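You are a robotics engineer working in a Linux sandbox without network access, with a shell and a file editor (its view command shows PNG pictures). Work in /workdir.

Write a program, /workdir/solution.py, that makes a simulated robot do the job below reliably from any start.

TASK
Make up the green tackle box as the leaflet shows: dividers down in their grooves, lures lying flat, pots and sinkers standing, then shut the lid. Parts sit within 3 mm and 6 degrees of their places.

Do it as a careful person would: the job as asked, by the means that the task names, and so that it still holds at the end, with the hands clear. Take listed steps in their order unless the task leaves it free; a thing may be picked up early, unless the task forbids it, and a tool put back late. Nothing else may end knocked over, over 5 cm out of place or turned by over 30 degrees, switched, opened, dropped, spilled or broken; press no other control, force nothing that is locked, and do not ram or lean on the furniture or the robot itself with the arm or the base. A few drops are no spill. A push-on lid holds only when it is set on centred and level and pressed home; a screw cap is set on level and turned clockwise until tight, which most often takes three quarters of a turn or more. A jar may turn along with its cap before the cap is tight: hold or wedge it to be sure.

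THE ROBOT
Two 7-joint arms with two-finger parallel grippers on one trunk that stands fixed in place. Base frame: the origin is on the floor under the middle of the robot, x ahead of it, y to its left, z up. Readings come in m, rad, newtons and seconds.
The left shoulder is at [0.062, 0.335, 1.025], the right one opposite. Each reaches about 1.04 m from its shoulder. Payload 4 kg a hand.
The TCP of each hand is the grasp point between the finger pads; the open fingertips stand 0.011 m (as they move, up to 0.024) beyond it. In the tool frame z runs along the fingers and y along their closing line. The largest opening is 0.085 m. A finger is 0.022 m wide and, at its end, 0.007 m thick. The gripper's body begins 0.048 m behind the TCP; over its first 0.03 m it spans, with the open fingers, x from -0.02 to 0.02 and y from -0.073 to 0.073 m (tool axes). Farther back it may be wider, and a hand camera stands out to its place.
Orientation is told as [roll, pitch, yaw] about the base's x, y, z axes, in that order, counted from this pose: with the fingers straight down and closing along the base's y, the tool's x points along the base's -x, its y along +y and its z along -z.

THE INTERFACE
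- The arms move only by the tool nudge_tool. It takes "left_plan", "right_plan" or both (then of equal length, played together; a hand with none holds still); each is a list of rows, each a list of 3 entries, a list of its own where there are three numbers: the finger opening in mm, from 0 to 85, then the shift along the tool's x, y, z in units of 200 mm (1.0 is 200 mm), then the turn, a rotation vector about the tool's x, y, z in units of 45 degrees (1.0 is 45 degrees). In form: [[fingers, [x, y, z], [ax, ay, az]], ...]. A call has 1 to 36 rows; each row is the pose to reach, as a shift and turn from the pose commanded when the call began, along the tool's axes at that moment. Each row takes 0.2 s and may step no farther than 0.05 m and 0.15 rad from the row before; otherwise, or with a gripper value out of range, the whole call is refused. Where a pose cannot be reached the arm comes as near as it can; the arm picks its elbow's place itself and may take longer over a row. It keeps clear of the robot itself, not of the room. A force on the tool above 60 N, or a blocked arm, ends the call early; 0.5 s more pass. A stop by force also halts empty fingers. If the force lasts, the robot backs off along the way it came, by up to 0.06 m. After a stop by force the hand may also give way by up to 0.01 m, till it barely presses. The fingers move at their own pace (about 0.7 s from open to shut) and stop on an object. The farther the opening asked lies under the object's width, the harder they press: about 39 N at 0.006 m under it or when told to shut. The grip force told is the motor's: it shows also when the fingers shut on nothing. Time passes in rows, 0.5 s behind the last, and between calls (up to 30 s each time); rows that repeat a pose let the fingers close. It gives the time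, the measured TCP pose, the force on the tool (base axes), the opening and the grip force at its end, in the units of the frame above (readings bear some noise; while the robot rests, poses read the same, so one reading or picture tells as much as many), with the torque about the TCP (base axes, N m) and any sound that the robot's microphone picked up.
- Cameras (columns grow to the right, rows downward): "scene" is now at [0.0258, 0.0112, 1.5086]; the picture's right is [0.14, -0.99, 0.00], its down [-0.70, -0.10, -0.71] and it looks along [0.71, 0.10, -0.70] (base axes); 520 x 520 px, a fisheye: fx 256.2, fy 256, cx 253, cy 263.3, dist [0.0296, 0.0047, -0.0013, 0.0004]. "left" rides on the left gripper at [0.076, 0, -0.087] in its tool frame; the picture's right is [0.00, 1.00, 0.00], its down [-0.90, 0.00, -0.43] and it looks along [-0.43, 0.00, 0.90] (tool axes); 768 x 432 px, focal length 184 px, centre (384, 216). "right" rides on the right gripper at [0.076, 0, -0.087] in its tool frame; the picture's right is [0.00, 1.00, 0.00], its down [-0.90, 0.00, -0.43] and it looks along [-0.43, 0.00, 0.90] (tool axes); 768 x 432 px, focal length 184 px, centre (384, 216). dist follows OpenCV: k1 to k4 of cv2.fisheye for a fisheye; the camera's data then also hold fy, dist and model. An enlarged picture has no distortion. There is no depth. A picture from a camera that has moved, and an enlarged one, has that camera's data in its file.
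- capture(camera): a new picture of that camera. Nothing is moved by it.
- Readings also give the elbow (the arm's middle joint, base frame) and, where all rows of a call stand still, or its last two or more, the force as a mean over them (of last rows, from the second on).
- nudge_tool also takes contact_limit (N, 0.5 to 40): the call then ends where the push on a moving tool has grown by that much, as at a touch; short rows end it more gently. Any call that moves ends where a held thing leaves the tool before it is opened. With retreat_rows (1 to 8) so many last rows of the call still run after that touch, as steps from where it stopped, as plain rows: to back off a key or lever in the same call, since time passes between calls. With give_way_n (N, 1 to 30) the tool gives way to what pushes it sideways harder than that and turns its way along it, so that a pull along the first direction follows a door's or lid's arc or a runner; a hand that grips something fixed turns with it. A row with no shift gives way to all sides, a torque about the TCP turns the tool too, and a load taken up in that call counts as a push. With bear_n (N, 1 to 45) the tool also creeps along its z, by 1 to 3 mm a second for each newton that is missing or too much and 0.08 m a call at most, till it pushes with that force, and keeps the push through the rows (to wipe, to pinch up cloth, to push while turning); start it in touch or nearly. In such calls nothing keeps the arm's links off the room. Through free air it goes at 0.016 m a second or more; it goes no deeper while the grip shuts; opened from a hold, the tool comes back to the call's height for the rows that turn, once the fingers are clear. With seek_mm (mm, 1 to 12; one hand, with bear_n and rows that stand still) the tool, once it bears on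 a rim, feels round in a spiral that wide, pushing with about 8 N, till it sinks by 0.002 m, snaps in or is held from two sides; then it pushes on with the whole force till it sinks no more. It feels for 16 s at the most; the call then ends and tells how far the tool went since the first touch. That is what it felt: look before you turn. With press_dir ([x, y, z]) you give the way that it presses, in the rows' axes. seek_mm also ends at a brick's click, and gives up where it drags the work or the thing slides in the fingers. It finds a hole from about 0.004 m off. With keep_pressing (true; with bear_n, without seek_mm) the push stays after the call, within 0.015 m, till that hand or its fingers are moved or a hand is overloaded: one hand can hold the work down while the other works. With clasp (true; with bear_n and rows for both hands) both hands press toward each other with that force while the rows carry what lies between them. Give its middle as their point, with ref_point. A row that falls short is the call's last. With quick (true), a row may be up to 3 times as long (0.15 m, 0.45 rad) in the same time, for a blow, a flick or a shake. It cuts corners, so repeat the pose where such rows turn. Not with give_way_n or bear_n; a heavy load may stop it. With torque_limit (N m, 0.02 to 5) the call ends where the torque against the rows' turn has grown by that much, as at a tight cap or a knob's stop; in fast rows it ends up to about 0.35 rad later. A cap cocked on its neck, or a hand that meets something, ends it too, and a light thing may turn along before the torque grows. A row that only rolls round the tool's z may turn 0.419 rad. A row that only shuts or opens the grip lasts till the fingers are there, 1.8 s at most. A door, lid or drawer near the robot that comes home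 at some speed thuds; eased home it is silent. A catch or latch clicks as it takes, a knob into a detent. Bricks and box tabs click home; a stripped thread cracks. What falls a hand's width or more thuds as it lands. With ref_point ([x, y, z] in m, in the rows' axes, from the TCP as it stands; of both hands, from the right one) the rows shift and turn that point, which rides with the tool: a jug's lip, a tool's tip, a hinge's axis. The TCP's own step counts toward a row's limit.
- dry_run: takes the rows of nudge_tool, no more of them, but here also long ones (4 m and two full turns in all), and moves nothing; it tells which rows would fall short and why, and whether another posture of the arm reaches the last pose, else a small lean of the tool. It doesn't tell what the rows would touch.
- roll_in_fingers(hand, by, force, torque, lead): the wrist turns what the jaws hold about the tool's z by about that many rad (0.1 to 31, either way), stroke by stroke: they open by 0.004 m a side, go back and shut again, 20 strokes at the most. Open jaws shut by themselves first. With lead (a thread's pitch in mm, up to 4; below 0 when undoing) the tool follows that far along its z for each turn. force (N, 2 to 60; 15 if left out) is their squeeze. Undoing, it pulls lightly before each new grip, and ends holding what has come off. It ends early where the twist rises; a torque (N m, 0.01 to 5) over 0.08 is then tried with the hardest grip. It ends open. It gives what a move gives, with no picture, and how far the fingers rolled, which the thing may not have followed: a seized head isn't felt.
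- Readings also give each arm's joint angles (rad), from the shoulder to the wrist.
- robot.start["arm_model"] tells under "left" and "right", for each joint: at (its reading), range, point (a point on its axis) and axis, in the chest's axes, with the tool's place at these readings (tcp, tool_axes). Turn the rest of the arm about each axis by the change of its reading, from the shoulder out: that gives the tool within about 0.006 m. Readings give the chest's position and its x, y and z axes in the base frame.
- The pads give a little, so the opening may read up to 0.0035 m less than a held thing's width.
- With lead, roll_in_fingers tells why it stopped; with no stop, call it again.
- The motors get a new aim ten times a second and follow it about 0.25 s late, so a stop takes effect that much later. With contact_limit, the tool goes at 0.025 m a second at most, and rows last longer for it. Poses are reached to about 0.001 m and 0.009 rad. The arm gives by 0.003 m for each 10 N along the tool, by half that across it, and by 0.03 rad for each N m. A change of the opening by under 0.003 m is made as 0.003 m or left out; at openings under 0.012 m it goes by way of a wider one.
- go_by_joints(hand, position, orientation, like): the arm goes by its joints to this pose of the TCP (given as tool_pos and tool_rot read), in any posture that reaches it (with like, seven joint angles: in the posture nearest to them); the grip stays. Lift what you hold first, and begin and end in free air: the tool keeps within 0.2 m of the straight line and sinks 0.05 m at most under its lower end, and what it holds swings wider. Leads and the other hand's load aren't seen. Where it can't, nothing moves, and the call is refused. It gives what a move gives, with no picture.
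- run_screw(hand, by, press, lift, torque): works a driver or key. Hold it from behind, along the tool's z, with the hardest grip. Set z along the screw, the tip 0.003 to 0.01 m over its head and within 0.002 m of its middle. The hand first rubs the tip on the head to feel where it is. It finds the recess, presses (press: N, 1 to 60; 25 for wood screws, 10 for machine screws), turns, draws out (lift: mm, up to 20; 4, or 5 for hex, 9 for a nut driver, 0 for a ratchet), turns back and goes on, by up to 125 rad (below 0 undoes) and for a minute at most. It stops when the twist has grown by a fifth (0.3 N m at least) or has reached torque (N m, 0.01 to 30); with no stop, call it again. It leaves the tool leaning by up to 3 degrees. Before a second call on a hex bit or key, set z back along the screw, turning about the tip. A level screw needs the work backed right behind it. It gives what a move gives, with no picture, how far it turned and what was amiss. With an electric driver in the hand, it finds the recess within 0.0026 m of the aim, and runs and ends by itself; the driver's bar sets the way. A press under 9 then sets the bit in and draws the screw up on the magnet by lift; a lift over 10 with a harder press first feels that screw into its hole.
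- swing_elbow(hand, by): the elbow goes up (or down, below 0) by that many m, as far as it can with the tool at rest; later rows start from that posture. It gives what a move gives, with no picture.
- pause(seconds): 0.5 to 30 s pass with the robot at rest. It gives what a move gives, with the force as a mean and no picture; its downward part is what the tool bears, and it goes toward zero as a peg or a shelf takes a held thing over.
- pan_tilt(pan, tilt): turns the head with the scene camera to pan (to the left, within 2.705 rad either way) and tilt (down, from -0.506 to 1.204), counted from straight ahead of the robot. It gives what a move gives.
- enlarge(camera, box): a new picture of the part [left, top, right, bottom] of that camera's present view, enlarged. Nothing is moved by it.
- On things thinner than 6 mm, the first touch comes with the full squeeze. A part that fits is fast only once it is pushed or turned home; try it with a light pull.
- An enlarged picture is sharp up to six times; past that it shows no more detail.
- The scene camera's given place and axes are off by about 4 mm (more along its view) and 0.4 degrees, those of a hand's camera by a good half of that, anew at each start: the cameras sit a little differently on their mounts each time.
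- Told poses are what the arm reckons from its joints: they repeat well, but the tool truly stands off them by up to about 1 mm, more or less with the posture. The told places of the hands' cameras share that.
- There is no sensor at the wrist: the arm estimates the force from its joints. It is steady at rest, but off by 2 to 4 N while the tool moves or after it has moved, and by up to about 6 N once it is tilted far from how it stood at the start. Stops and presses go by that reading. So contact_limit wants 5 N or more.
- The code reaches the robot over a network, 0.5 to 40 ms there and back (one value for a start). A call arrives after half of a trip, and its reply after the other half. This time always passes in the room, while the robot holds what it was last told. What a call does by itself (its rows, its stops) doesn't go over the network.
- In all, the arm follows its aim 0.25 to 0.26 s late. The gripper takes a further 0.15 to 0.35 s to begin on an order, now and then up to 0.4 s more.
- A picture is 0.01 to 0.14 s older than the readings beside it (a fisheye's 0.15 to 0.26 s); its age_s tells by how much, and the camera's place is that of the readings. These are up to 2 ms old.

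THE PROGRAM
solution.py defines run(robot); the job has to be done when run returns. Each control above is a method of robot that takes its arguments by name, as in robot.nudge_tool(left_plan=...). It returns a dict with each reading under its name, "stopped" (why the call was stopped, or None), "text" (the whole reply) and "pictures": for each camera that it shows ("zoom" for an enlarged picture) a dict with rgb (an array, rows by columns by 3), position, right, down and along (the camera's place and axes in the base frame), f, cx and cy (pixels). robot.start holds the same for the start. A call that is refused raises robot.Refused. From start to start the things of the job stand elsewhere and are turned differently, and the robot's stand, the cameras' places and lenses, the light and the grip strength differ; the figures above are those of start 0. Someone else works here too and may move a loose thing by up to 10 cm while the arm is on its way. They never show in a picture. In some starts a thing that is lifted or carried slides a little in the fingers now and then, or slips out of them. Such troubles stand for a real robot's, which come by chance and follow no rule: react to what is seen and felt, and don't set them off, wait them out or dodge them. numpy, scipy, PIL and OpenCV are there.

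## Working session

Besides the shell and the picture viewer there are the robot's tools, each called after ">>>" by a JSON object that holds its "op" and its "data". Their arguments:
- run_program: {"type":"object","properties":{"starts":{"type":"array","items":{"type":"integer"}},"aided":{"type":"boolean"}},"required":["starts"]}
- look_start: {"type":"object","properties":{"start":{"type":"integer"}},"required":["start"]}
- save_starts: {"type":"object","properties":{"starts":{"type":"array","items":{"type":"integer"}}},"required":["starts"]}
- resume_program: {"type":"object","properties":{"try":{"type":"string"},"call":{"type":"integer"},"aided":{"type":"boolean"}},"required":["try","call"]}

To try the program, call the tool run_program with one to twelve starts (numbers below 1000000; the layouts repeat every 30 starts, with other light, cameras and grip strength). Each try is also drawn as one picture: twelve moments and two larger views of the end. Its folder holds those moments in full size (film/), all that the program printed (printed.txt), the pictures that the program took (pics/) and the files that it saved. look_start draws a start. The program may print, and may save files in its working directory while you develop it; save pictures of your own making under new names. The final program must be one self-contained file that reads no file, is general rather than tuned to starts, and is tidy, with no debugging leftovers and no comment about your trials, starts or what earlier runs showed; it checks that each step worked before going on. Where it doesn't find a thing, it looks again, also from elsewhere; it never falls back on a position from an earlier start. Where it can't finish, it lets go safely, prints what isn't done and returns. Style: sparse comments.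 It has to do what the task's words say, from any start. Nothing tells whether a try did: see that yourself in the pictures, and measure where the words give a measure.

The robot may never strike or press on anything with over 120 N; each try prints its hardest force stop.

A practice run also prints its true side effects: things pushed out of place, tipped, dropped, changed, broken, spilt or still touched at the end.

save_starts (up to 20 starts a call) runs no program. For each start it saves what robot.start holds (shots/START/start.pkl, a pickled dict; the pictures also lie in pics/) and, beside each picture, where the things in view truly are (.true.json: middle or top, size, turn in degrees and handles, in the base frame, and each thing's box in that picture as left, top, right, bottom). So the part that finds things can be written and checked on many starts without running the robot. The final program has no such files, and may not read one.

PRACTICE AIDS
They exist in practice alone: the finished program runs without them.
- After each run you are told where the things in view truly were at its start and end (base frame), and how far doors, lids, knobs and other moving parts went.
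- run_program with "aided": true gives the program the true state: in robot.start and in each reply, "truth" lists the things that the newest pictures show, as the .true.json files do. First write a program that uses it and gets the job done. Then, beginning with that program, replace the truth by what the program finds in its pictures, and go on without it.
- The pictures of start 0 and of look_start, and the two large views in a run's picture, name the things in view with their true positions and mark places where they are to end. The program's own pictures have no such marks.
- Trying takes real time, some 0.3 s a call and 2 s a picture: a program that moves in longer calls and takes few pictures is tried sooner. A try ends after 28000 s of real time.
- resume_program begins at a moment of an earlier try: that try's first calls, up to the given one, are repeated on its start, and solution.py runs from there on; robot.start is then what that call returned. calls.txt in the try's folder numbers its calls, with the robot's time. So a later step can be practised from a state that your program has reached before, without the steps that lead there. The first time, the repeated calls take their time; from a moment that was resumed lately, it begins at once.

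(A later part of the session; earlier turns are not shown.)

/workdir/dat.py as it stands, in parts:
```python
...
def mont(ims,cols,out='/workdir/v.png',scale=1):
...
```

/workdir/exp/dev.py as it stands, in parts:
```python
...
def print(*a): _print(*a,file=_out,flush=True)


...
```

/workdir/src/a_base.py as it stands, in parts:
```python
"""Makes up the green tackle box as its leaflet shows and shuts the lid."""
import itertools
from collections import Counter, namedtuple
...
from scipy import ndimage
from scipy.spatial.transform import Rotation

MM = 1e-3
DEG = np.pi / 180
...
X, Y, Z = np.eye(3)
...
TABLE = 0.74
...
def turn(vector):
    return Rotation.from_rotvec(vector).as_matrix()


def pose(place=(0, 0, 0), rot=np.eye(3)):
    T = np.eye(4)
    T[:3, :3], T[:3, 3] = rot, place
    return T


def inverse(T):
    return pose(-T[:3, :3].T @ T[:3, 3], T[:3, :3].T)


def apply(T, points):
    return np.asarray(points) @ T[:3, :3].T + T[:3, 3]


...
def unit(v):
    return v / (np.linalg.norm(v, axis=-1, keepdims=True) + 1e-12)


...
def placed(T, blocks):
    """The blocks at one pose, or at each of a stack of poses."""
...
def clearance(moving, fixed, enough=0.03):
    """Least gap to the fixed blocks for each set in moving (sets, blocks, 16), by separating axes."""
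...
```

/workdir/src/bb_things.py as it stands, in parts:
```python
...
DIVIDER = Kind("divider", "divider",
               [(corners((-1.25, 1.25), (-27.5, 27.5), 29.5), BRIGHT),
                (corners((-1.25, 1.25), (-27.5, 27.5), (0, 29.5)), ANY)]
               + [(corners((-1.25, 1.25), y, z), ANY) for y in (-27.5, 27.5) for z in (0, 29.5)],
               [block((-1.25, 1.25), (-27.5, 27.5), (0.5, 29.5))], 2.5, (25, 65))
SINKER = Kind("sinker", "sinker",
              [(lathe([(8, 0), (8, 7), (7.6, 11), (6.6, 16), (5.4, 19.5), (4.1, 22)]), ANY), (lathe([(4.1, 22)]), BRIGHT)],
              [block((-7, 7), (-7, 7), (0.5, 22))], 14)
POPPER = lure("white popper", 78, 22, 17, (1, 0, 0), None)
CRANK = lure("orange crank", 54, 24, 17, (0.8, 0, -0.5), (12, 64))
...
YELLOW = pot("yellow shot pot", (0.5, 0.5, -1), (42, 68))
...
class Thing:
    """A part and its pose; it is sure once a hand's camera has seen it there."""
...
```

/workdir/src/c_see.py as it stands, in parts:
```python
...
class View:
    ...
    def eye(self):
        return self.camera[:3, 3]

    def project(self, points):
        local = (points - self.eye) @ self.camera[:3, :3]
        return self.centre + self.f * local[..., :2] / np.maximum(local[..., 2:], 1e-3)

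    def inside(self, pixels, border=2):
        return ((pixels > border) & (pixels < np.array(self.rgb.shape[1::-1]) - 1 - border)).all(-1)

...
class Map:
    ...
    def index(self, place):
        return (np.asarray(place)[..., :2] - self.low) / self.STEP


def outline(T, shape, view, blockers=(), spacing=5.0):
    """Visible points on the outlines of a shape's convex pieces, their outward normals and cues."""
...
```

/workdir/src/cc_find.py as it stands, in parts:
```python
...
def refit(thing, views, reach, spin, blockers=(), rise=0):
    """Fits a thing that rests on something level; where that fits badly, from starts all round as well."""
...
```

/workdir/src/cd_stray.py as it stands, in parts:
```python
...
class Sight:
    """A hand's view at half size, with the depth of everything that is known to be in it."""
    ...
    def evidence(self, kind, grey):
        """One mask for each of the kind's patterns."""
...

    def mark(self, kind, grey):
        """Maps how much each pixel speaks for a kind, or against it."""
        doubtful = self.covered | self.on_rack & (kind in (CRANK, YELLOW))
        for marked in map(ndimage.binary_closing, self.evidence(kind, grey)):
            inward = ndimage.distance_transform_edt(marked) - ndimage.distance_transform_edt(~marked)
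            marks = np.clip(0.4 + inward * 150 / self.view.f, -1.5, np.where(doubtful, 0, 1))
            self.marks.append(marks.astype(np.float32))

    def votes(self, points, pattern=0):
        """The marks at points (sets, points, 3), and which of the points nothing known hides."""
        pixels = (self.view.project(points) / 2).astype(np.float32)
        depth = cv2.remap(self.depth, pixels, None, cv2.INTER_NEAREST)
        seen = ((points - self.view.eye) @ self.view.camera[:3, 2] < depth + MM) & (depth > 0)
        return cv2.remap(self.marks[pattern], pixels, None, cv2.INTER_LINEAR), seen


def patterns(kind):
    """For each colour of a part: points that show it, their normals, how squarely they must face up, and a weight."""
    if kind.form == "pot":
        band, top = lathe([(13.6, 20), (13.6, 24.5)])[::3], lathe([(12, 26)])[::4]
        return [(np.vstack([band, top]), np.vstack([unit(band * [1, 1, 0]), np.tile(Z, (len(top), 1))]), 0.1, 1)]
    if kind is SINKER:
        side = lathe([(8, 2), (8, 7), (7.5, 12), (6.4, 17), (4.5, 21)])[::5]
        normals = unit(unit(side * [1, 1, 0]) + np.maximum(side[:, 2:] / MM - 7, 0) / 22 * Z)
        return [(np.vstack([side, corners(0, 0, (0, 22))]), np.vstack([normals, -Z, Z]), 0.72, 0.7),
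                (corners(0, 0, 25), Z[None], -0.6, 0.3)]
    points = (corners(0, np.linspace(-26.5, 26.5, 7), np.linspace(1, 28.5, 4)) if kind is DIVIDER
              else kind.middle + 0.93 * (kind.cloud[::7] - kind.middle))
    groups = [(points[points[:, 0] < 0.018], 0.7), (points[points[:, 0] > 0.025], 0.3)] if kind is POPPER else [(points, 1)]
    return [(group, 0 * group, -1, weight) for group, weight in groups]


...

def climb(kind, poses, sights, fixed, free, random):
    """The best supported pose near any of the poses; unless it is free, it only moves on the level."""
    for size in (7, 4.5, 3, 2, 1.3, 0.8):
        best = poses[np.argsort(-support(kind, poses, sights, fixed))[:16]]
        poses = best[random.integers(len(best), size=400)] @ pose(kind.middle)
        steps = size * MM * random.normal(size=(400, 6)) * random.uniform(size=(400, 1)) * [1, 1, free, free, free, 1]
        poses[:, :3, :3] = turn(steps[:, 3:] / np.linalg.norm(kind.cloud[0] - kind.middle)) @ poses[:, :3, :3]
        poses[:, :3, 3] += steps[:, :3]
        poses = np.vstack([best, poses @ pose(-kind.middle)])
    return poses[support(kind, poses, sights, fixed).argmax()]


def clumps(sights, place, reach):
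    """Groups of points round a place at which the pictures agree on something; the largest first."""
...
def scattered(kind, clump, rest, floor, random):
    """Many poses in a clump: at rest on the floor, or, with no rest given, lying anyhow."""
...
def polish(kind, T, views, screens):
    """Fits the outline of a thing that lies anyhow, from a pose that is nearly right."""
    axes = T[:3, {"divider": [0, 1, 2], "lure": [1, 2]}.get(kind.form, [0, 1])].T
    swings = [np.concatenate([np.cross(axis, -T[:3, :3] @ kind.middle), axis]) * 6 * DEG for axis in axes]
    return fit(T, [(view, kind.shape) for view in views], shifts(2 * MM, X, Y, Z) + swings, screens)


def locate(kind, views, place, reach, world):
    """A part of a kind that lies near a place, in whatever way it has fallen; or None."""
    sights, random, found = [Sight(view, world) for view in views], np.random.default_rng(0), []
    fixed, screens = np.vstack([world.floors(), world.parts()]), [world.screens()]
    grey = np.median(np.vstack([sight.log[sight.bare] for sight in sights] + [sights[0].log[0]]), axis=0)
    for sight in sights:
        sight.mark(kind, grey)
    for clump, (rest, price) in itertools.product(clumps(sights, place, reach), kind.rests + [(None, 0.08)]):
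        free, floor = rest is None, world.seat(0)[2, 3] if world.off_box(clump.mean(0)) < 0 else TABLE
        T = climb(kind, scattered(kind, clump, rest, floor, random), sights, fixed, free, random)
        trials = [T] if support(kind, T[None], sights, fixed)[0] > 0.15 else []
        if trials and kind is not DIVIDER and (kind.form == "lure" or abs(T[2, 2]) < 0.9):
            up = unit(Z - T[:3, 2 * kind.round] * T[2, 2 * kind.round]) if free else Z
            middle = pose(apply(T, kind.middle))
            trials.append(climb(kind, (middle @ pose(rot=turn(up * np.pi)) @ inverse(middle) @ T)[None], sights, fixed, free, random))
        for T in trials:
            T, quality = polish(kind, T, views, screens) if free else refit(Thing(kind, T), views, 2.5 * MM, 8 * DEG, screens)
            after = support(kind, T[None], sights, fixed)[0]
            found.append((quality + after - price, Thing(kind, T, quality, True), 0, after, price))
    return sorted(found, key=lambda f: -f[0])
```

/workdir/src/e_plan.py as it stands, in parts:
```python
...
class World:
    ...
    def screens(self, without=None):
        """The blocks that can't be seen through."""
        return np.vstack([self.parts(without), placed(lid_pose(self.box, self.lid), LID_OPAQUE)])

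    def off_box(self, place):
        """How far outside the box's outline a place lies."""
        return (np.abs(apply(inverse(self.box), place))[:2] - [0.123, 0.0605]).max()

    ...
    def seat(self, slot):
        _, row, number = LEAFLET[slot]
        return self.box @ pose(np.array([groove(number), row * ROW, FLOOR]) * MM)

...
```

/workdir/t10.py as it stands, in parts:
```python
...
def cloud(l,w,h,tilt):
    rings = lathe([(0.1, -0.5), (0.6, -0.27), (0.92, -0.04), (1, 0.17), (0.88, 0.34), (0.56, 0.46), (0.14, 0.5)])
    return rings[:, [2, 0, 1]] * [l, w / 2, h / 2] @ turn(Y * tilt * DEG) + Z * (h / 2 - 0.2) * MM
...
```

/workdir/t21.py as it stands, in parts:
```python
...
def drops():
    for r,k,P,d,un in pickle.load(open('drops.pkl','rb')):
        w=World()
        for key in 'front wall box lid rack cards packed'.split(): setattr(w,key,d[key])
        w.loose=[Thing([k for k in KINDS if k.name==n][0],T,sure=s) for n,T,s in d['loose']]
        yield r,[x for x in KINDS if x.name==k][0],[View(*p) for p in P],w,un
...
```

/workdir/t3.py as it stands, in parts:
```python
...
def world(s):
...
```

View /workdir/v.png

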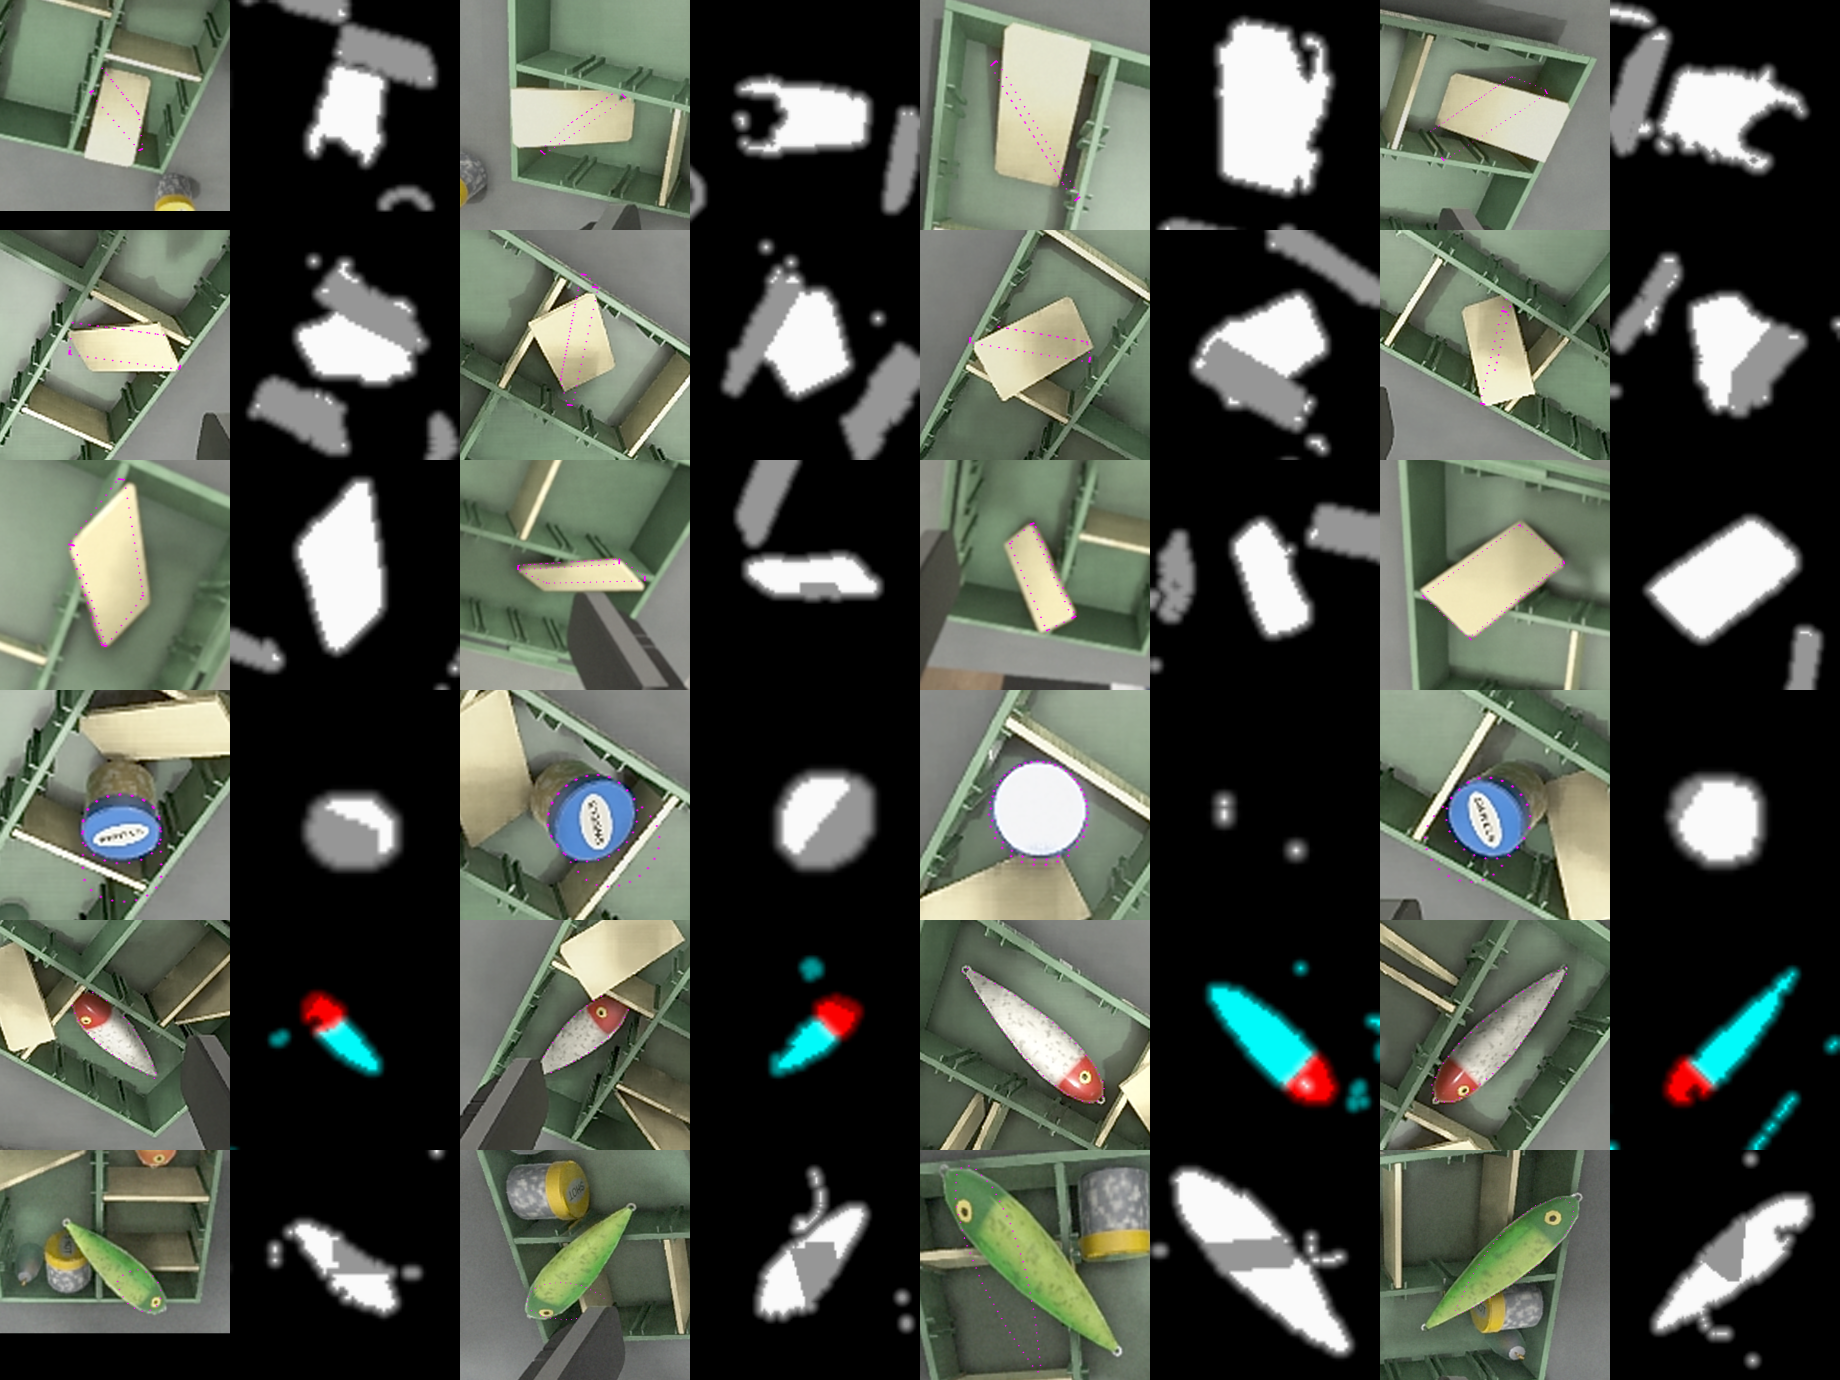

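```bash
cd /workdir; python - <<'E'
p='src/cd_stray.py'; s=open(p).read()
a=s.index('    def mark(self'); b=s.index('    def votes(')
s=s[:a]+'''    def mark(self, kind, grey):
        """Maps how much each pixel speaks for a kind, or against it. Glare tells nothing."""
        doubtful = self.covered | self.on_rack & (kind in (CRANK, YELLOW))
        glare = self.log.min(2) > np.log(180)
        for marked in map(ndimage.binary_closing, self.evidence(kind, grey)):
            inward = ndimage.distance_transform_edt(marked) - ndimage.distance_transform_edt(~marked)
            marks = np.clip(0.2 + inward * 200 / self.view.f, glare - 1.0, np.where(doubtful, 0.1, 1))
            self.marks.append(marks.astype(np.float32))

'''+s[b:]
a=s.index('def patterns(kind)'); b=s.index('def climb(')
s=s[:a]+'''@functools.cache
def patterns(kind):
    """For each colour of a part: points of its skin that show it, their normals, and the area of each in square mm."""
    hull = ConvexHull(kind.cloud)
    triangles, count = kind.cloud[hull.simplices], 400 if kind.form == "pot" else 160
    areas = np.linalg.norm(np.cross(*(triangles[:, 1:] - triangles[:, :1]).transpose(1, 0, 2)), axis=1) / 2
    chosen = np.random.default_rng(0).choice(len(areas), 30 * count, p=areas / hull.area)
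    points = (np.random.default_rng(0).dirichlet([1, 1, 1], len(chosen))[:, None] @ triangles[chosen])[:, 0]
    spread, gaps = [], np.full(len(points), np.inf)
    for _ in range(count):
        spread.append(gaps.argmax())
        gaps = np.minimum(gaps, np.linalg.norm(points - points[spread[-1]] + 3 * MM * (hull.equations[chosen, :3] - hull.equations[chosen[spread[-1]], :3]), axis=1))
    points, normals = points[spread], hull.equations[chosen[spread], :3]
    x, _, z = points.T / MM
    groups = [x < 20, x > 22] if kind is POPPER else [z > (19 if kind.form == "pot" else -1)]
    found = [(points[group], normals[group], hull.area / MM ** 2 / count) for group in groups]
    return found + [(np.tile(25 * MM * Z, (6, 1)), np.vstack([np.eye(3), -np.eye(3)]), 25)] * (kind is SINKER)


def support(kind, poses, sights, fixed):
    """The area by which the pictures speak for each pose, and its share of all that would show.

    A pose that floats or sticks in something counts less. A sinker's sides mirror the box, and don't count.
    """
    total, whole = 0, 1
    for number, (points, normals, area) in enumerate(patterns(kind)):
        points, normals = (a @ poses[:, :3, :3].transpose(0, 2, 1) for a in (points, normals))
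        points += poses[:, None, :3, 3]
        for sight in sights:
            marks, seen = sight.votes(points, number)
            toward = unit(sight.view.eye - poses[:, :3, 3])[..., None]
            shown = area * seen * np.maximum(normals @ toward, 0)[..., 0]
            if kind is SINKER and not number:
                shown *= (normals @ (toward + Z[:, None]))[..., 0] > 1.2
            total, whole = total + (marks * shown).sum(1), whole + shown.sum(1)
    core = kind.body.copy()
    core[:, 3:6] *= 0.75
    gap = clearance(placed(poses, core), fixed, 0.012) / MM
    total -= whole * (0.05 * np.maximum(-gap, 0) + 0.03 * np.maximum(gap - 7, 0))
    return total / len(sights), total / whole


'''+s[b:]
s=s.replace("np.argsort(-support(kind, poses, sights, fixed))","np.argsort(-support(kind, poses, sights, fixed)[0])").replace("support(kind, poses, sights, fixed).argmax()","support(kind, poses, sights, fixed)[0].argmax()")
a=s.index('    for clump, (rest, price) in')
s=s[:a]+'''    for clump in clumps(sights, place, reach):
        floor, tried = world.seat(0)[2, 3] if world.off_box(clump.mean(0)) < 0 else TABLE, []
        for rest, price in kind.rests + [(None, 0.1)]:
            free = rest is None
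            T = climb(kind, scattered(kind, clump, rest, floor, random), sights, fixed, free, random)
            trials = [T] if support(kind, T[None], sights, fixed)[1] > 0.1 else []
            if trials and kind is not DIVIDER and (kind.form == "lure" or abs(T[2, 2]) < 0.9):
                up = unit(Z - T[:3, 2 * kind.round] * T[2, 2 * kind.round]) if free else Z
                middle = pose(apply(T, kind.middle))
                trials.append(climb(kind, (middle @ pose(rot=turn(up * np.pi)) @ inverse(middle) @ T)[None], sights, fixed, free, random))
            for T in trials:
                T, quality = polish(kind, T, views, screens) if free else refit(Thing(kind, T), views, 2.5 * MM, 8 * DEG, screens)
                tried.append((Thing(kind, T, quality, True), *np.ravel(support(kind, T[None], sights, fixed)), price))
        most = max([1] + [area for _, area, _, _ in tried])
        found += [(thing.quality + 0.6 * area / most + 0.4 * share - price, thing, area, share, price) for thing, area, share, price in tried]
    return sorted(found, key=lambda f: -f[0])
'''
open(p,'w').write(s)
p='src/a_base.py'; s=open(p).read()
s=s.replace("import itertools","import functools\nimport itertools").replace("from scipy.spatial.transform","from scipy.spatial import ConvexHull\nfrom scipy.spatial.transform")
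open(p,'w').write(s)
E
cat > t25.py <<'E'
from t21 import *
D=list(drops()); ims=[]; sel=list(map(int,sys.argv[1:])); show=len(sel)<8
for i in sel:
    r,kind,V,w,un=D[i]; mid=apply(w.box,0.02*Z)
    prev=D[i-1][4] if D[i-1][0]==r else []
    tr=[t for t in un if kind.name in t['name']]
    if not tr: continue
    t=max(tr,key=lambda t:min([np.linalg.norm(np.subtract(t['centre'],p['centre'])) for p in prev if kind.name in p['name']],default=1)); c=np.array(t['centre'])
    t0=time.time(); F=locate(kind,V,c,0.04,w); F=[f for f in F if np.linalg.norm(f[1].place-c)<0.035]
    print(i,kind.name[:6],t['tilt'],*['| %s t%.0f q%.2f a%.0f s%.2f p%.2f'%(((f[1].place-c)/MM).round().astype(int),np.arccos(np.clip(f[1].T[2,2],-1,1))/DEG,f[1].quality,f[2],f[3],f[4]) for f in F[:2]],'%.0fs'%(time.time()-t0),'BAD' if not F or np.linalg.norm((F[0][1].place-c)*[1,1,0.5])>3.3*MM else '')
    for v in V if show else []:
        s=Sight(v,w); s.mark(kind,np.median(s.log[s.bare],axis=0)); R=int(v.f/250*(25 if kind.round else 36)); u=(v.project(c)/2).astype(int)
        def cr(a,k): 
            a=np.pad(a,((R*k,R*k),(R*k,R*k))+((0,0),)*(a.ndim-2)); return cv2.resize(np.uint8(np.clip(a[u[1]*k:(u[1]+2*R)*k,u[0]*k:(u[0]+2*R)*k],0,255)),(200,200),interpolation=cv2.INTER_AREA) if v.inside(u*2.) else np.zeros((200,200),np.uint8)
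        im=cv2.resize(np.uint8(255*(v.rgb/255)**0.7),None,fx=2,fy=2,interpolation=cv2.INTER_CUBIC)
        if F:
            for p in (v.project(outline(F[0][1].T,kind.shape,v,[w.screens()],2)[0])+.5)*2-.5: cv2.circle(im,tuple(np.rint(p).astype(int)),1,(255,0,255),-1)
        ims+=[cr(im,4),cr(np.dstack([128+120*s.marks[k] for k in (-1,0,0)]),1)]
if show: mont(ims,8)
E
cat > t25.sh <<'E'
export OMP_NUM_THREADS=1
(python t25.py $(seq 0 26) > o1.txt 2>&1 & python t25.py $(seq 27 53) > o2.txt 2>&1; wait); cat o1.txt o2.txt | sort -k2,2 -s
E
sh t25.sh
```

```text
9 blue s 91 | [0 1 2] t92 q0.78 a117 s0.50 p0.10 | [ 0  2 -2] t90 q0.67 a103 s0.41 p0.02 2s 
18 blue s 90 | [-1 -1  1] t99 q0.70 a104 s0.57 p0.10 | [ 0  0 -1] t90 q0.72 a88 s0.45 p0.02 1s 
27 blue s 14 | [2 1 2] t22 q0.80 a233 s0.41 p0.10 | [ 0 -3 -3] t0 q0.74 a185 s0.32 p0.00 2s 
53 blue s 90 0s BAD
0 divide 90 | [0 1 0] t90 q0.73 a479 s0.79 p0.10 | [ -3  -4 -13] t0 q0.53 a118 s0.19 p0.00 1s 
1 divide 90 | [1 0 0] t91 q0.80 a1009 s0.72 p0.10 | [  1  -1 -16] t90 q0.43 a844 s0.78 p0.02 1s 
6 divide 90 | [ 1  1 -1] t93 q0.75 a516 s0.78 p0.10 | [ -1  -1 -12] t0 q0.51 a91 s0.16 p0.00 1s 
7 divide 90 | [-1 -1  0] t89 q0.79 a421 s0.75 p0.10 | [  1   2 -13] t0 q0.61 a63 s0.12 p0.00 1s 
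14 divide 90 | [ 0  1 -1] t90 q0.79 a417 s0.81 p0.10 | [-1 -3  1] t63 q0.47 a299 s0.59 p0.10 3s 
15 divide 90 | [ 0  0 -1] t90 q0.74 a535 s0.90 p0.10 | [ -2  -7 -13] t0 q0.43 a123 s0.21 p0.00 3s 
23 divide 85 | [0 0 0] t83 q0.81 a971 s0.80 p0.10 | [  5   2 -17] t90 q0.51 a727 s0.69 p0.02 1s 
24 divide 138 | [ 1 -1  0] t141 q0.81 a530 s0.96 p0.10 | [ -2   1 -14] t0 q0.65 a249 s0.73 p0.00 1s 
29 divide 90 | [ 1 -1  0] t91 q0.79 a595 s0.95 p0.10 | [ -3   0 -13] t0 q0.47 a180 s0.31 p0.00 1s 
30 divide 90 | [0 0 0] t90 q0.74 a613 s0.67 p0.10 | [  2   3 -17] t90 q0.46 a413 s0.41 p0.02 3s 
38 divide 132 | [-1 -1  2] t48 q0.71 a482 s0.92 p0.10 | [  3   2 -15] t0 q0.47 a-52 s-0.14 p0.00 1s 
39 divide 108 | [0 0 0] t73 q0.68 a1031 s0.97 p0.10 | [-7  1 -8] t0 q0.38 a457 s0.84 p0.00 1s 
47 divide 90 | [ 1 -1 -1] t92 q0.73 a310 s0.57 p0.10 | [-13 -30 -12] t176 q0.66 a67 s0.10 p0.10 2s 
48 divide 90 | [ 0 -1  0] t90 q0.78 a486 s0.90 p0.10 | [  2   1 -13] t0 q0.53 a138 s0.28 p0.00 1s 
2 green  46 | [-2  1  2] t134 q0.73 a472 s0.52 p0.10 | [ 5 -3 -2] t135 q0.49 a327 s0.38 p0.10 1s 
13 green  27 | [-4 -1  5] t118 q0.63 a628 s0.68 p0.10 | [2 0 5] t116 q0.46 a479 s0.50 p0.10 1s BAD
16 green  21 | [-1 -3  4] t59 q0.51 a256 s0.28 p0.10 | [3 2 0] t54 q0.41 a141 s0.15 p0.10 3s BAD
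31 green  25 | [1 0 1] t0 q0.78 a704 s0.74 p0.00 | [-1 -1  3] t77 q0.65 a641 s0.76 p0.10 2s 
40 green  102 | [2 0 4] t75 q0.66 a784 s0.88 p0.10 | [-6 -3 -1] t67 q0.51 a562 s0.63 p0.10 1s 
52 green  24 | [ 1 -3  0] t14 q0.62 a634 s0.65 p0.10 | [-2  7  0] t19 q0.40 a380 s0.38 p0.10 1s 
4 orange 85 | [-1  0  2] t82 q0.75 a484 s0.76 p0.10 | [ 3 -3  0] t79 q0.51 a400 s0.65 p0.10 1s 
35 orange 54 | [1 1 2] t53 q0.83 a560 s0.87 p0.10 | [ 0  1 -9] t0 q0.51 a484 s0.63 p0.00 1s 
44 orange 3 | [-1  1  4] t19 q0.86 a784 s0.91 p0.10 | [0 0 0] t0 q0.67 a777 s0.91 p0.00 1s 
12 red be 2 | [ 3 -2  2] t21 q0.73 a378 s0.63 p0.10 | [-10   2   8] t93 q0.43 a264 s0.73 p0.10 2s BAD
21 red be 93 | [1 0 0] t86 q0.74 a134 s0.55 p0.10 | [ 1  0 -1] t90 q0.72 a115 s0.56 p0.02 1s 
32 red be 180 0s BAD
46 red be 90 | [-1  1  0] t90 q0.78 a17 s0.05 p0.02 | [7 3 2] t62 q0.32 a25 s0.08 p0.10 1s 
3 sinker 101 | [-3 -1  0] t104 q0.58 a139 s0.50 p0.10 | [-3  0  0] t101 q0.59 a120 s0.47 p0.02 2s 
8 sinker 101 | [-7 -3  2] t125 q0.48 a54 s0.31 p0.10 | [-6 -3  0] t101 q0.55 a39 s0.15 p0.02 2s BAD
11 sinker 101 | [-2  2  0] t101 q0.65 a121 s0.49 p0.02 | [-2  1  3] t115 q0.66 a132 s0.52 p0.10 2s 
19 sinker 101 | [-1  1  0] t101 q0.64 a130 s0.60 p0.02 | [-1  1  1] t106 q0.62 a146 s0.66 p0.10 1s 
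20 sinker 101 | [-1  2  2] t32 q0.58 a44 s0.32 p0.10 | [-1  1 -1] t101 q0.46 a47 s0.23 p0.02 3s 
22 sinker 0 0s BAD
33 sinker 101 | [-1 -3  0] t101 q0.61 a108 s0.51 p0.02 | [-1 -4  1] t126 q0.62 a106 s0.53 p0.10 2s 
34 sinker 101 | [1 1 0] t104 q0.68 a123 s0.54 p0.10 | [1 1 0] t101 q0.68 a102 s0.48 p0.02 2s 
37 sinker 0 | [ 0 -1 -2] t0 q0.85 a47 s0.57 p0.00 | [ 0 -1 -2] t1 q0.86 a44 s0.53 p0.10 5s 
42 sinker 101 | [-3  1  2] t26 q0.48 a115 s0.54 p0.10 | [-3  3  4] t0 q0.48 a45 s0.52 p0.00 2s BAD
43 sinker 93 | [ 1  1 -1] t101 q0.51 a176 s0.76 p0.02 | [2 1 1] t99 q0.50 a202 s0.78 p0.10 3s 
45 sinker 0 | [ 0  0 -2] t0 q0.74 a53 s0.73 p0.00 | [ 1  0 -1] t1 q0.75 a52 s0.71 p0.10 1s 
51 sinker 0 | [-23   3   7] t83 q0.53 a215 s0.73 p0.10 | [-29   7   7] t82 q0.49 a195 s0.82 p0.10 3s BAD
5 white  65 | [1 1 2] t104 q0.74 a276 s0.40 p0.10 | [4 1 7] t100 q0.44 a-63 s-0.09 p0.10 1s 
26 white  25 | [3 1 2] t76 q0.78 a444 s0.50 p0.10 | [0 0 0] t0 q0.90 a266 s0.28 p0.00 1s 
41 white  49 | [-2 -3  2] t89 q0.64 a465 s0.54 p0.10 | [-4 -3  5] t88 q0.50 a156 s0.18 p0.10 1s BAD
50 white  74 | [-2 -1  2] t84 q0.74 a598 s0.61 p0.10 | [-3 -3  2] t75 q0.67 a575 s0.58 p0.10 3s 
10 yellow 0 | [ 0 -1  0] t0 q0.77 a624 s0.99 p0.00 | [ 1 -1  2] t10 q0.81 a622 s0.96 p0.10 2s 
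17 yellow 0 | [ 1  0 -3] t0 q0.66 a633 s0.99 p0.00 | [ 3 -1  1] t18 q0.74 a629 s0.96 p0.10 1s 
25 yellow 90 | [-1  2  3] t104 q0.74 a214 s0.93 p0.10 | [1 0 0] t90 q0.76 a193 s0.67 p0.02 1s 
36 yellow 90 0s BAD
49 yellow 90 | [ 0 -2  0] t90 q0.86 a403 s0.90 p0.02 | [ 0 -2  0] t89 q0.86 a408 s0.89 p0.10 2s 
```

```bash
cd /workdir; python t25.py 53 36 46 32 8 22 51
```

```text
53 blue s 90 0s BAD
36 yellow 90 0s BAD
46 red be 90 | [-1  1  0] t90 q0.78 a17 s0.05 p0.02 | [7 3 2] t62 q0.32 a25 s0.08 p0.10 1s 
32 red be 180 0s BAD
8 sinker 101 | [-7 -3  2] t125 q0.48 a54 s0.31 p0.10 | [-6 -3  0] t101 q0.55 a39 s0.15 p0.02 2s BAD
22 sinker 0 0s BAD
51 sinker 0 | [-23   3   7] t83 q0.53 a215 s0.73 p0.10 | [-29   7   7] t82 q0.49 a195 s0.82 p0.10 3s BAD
```

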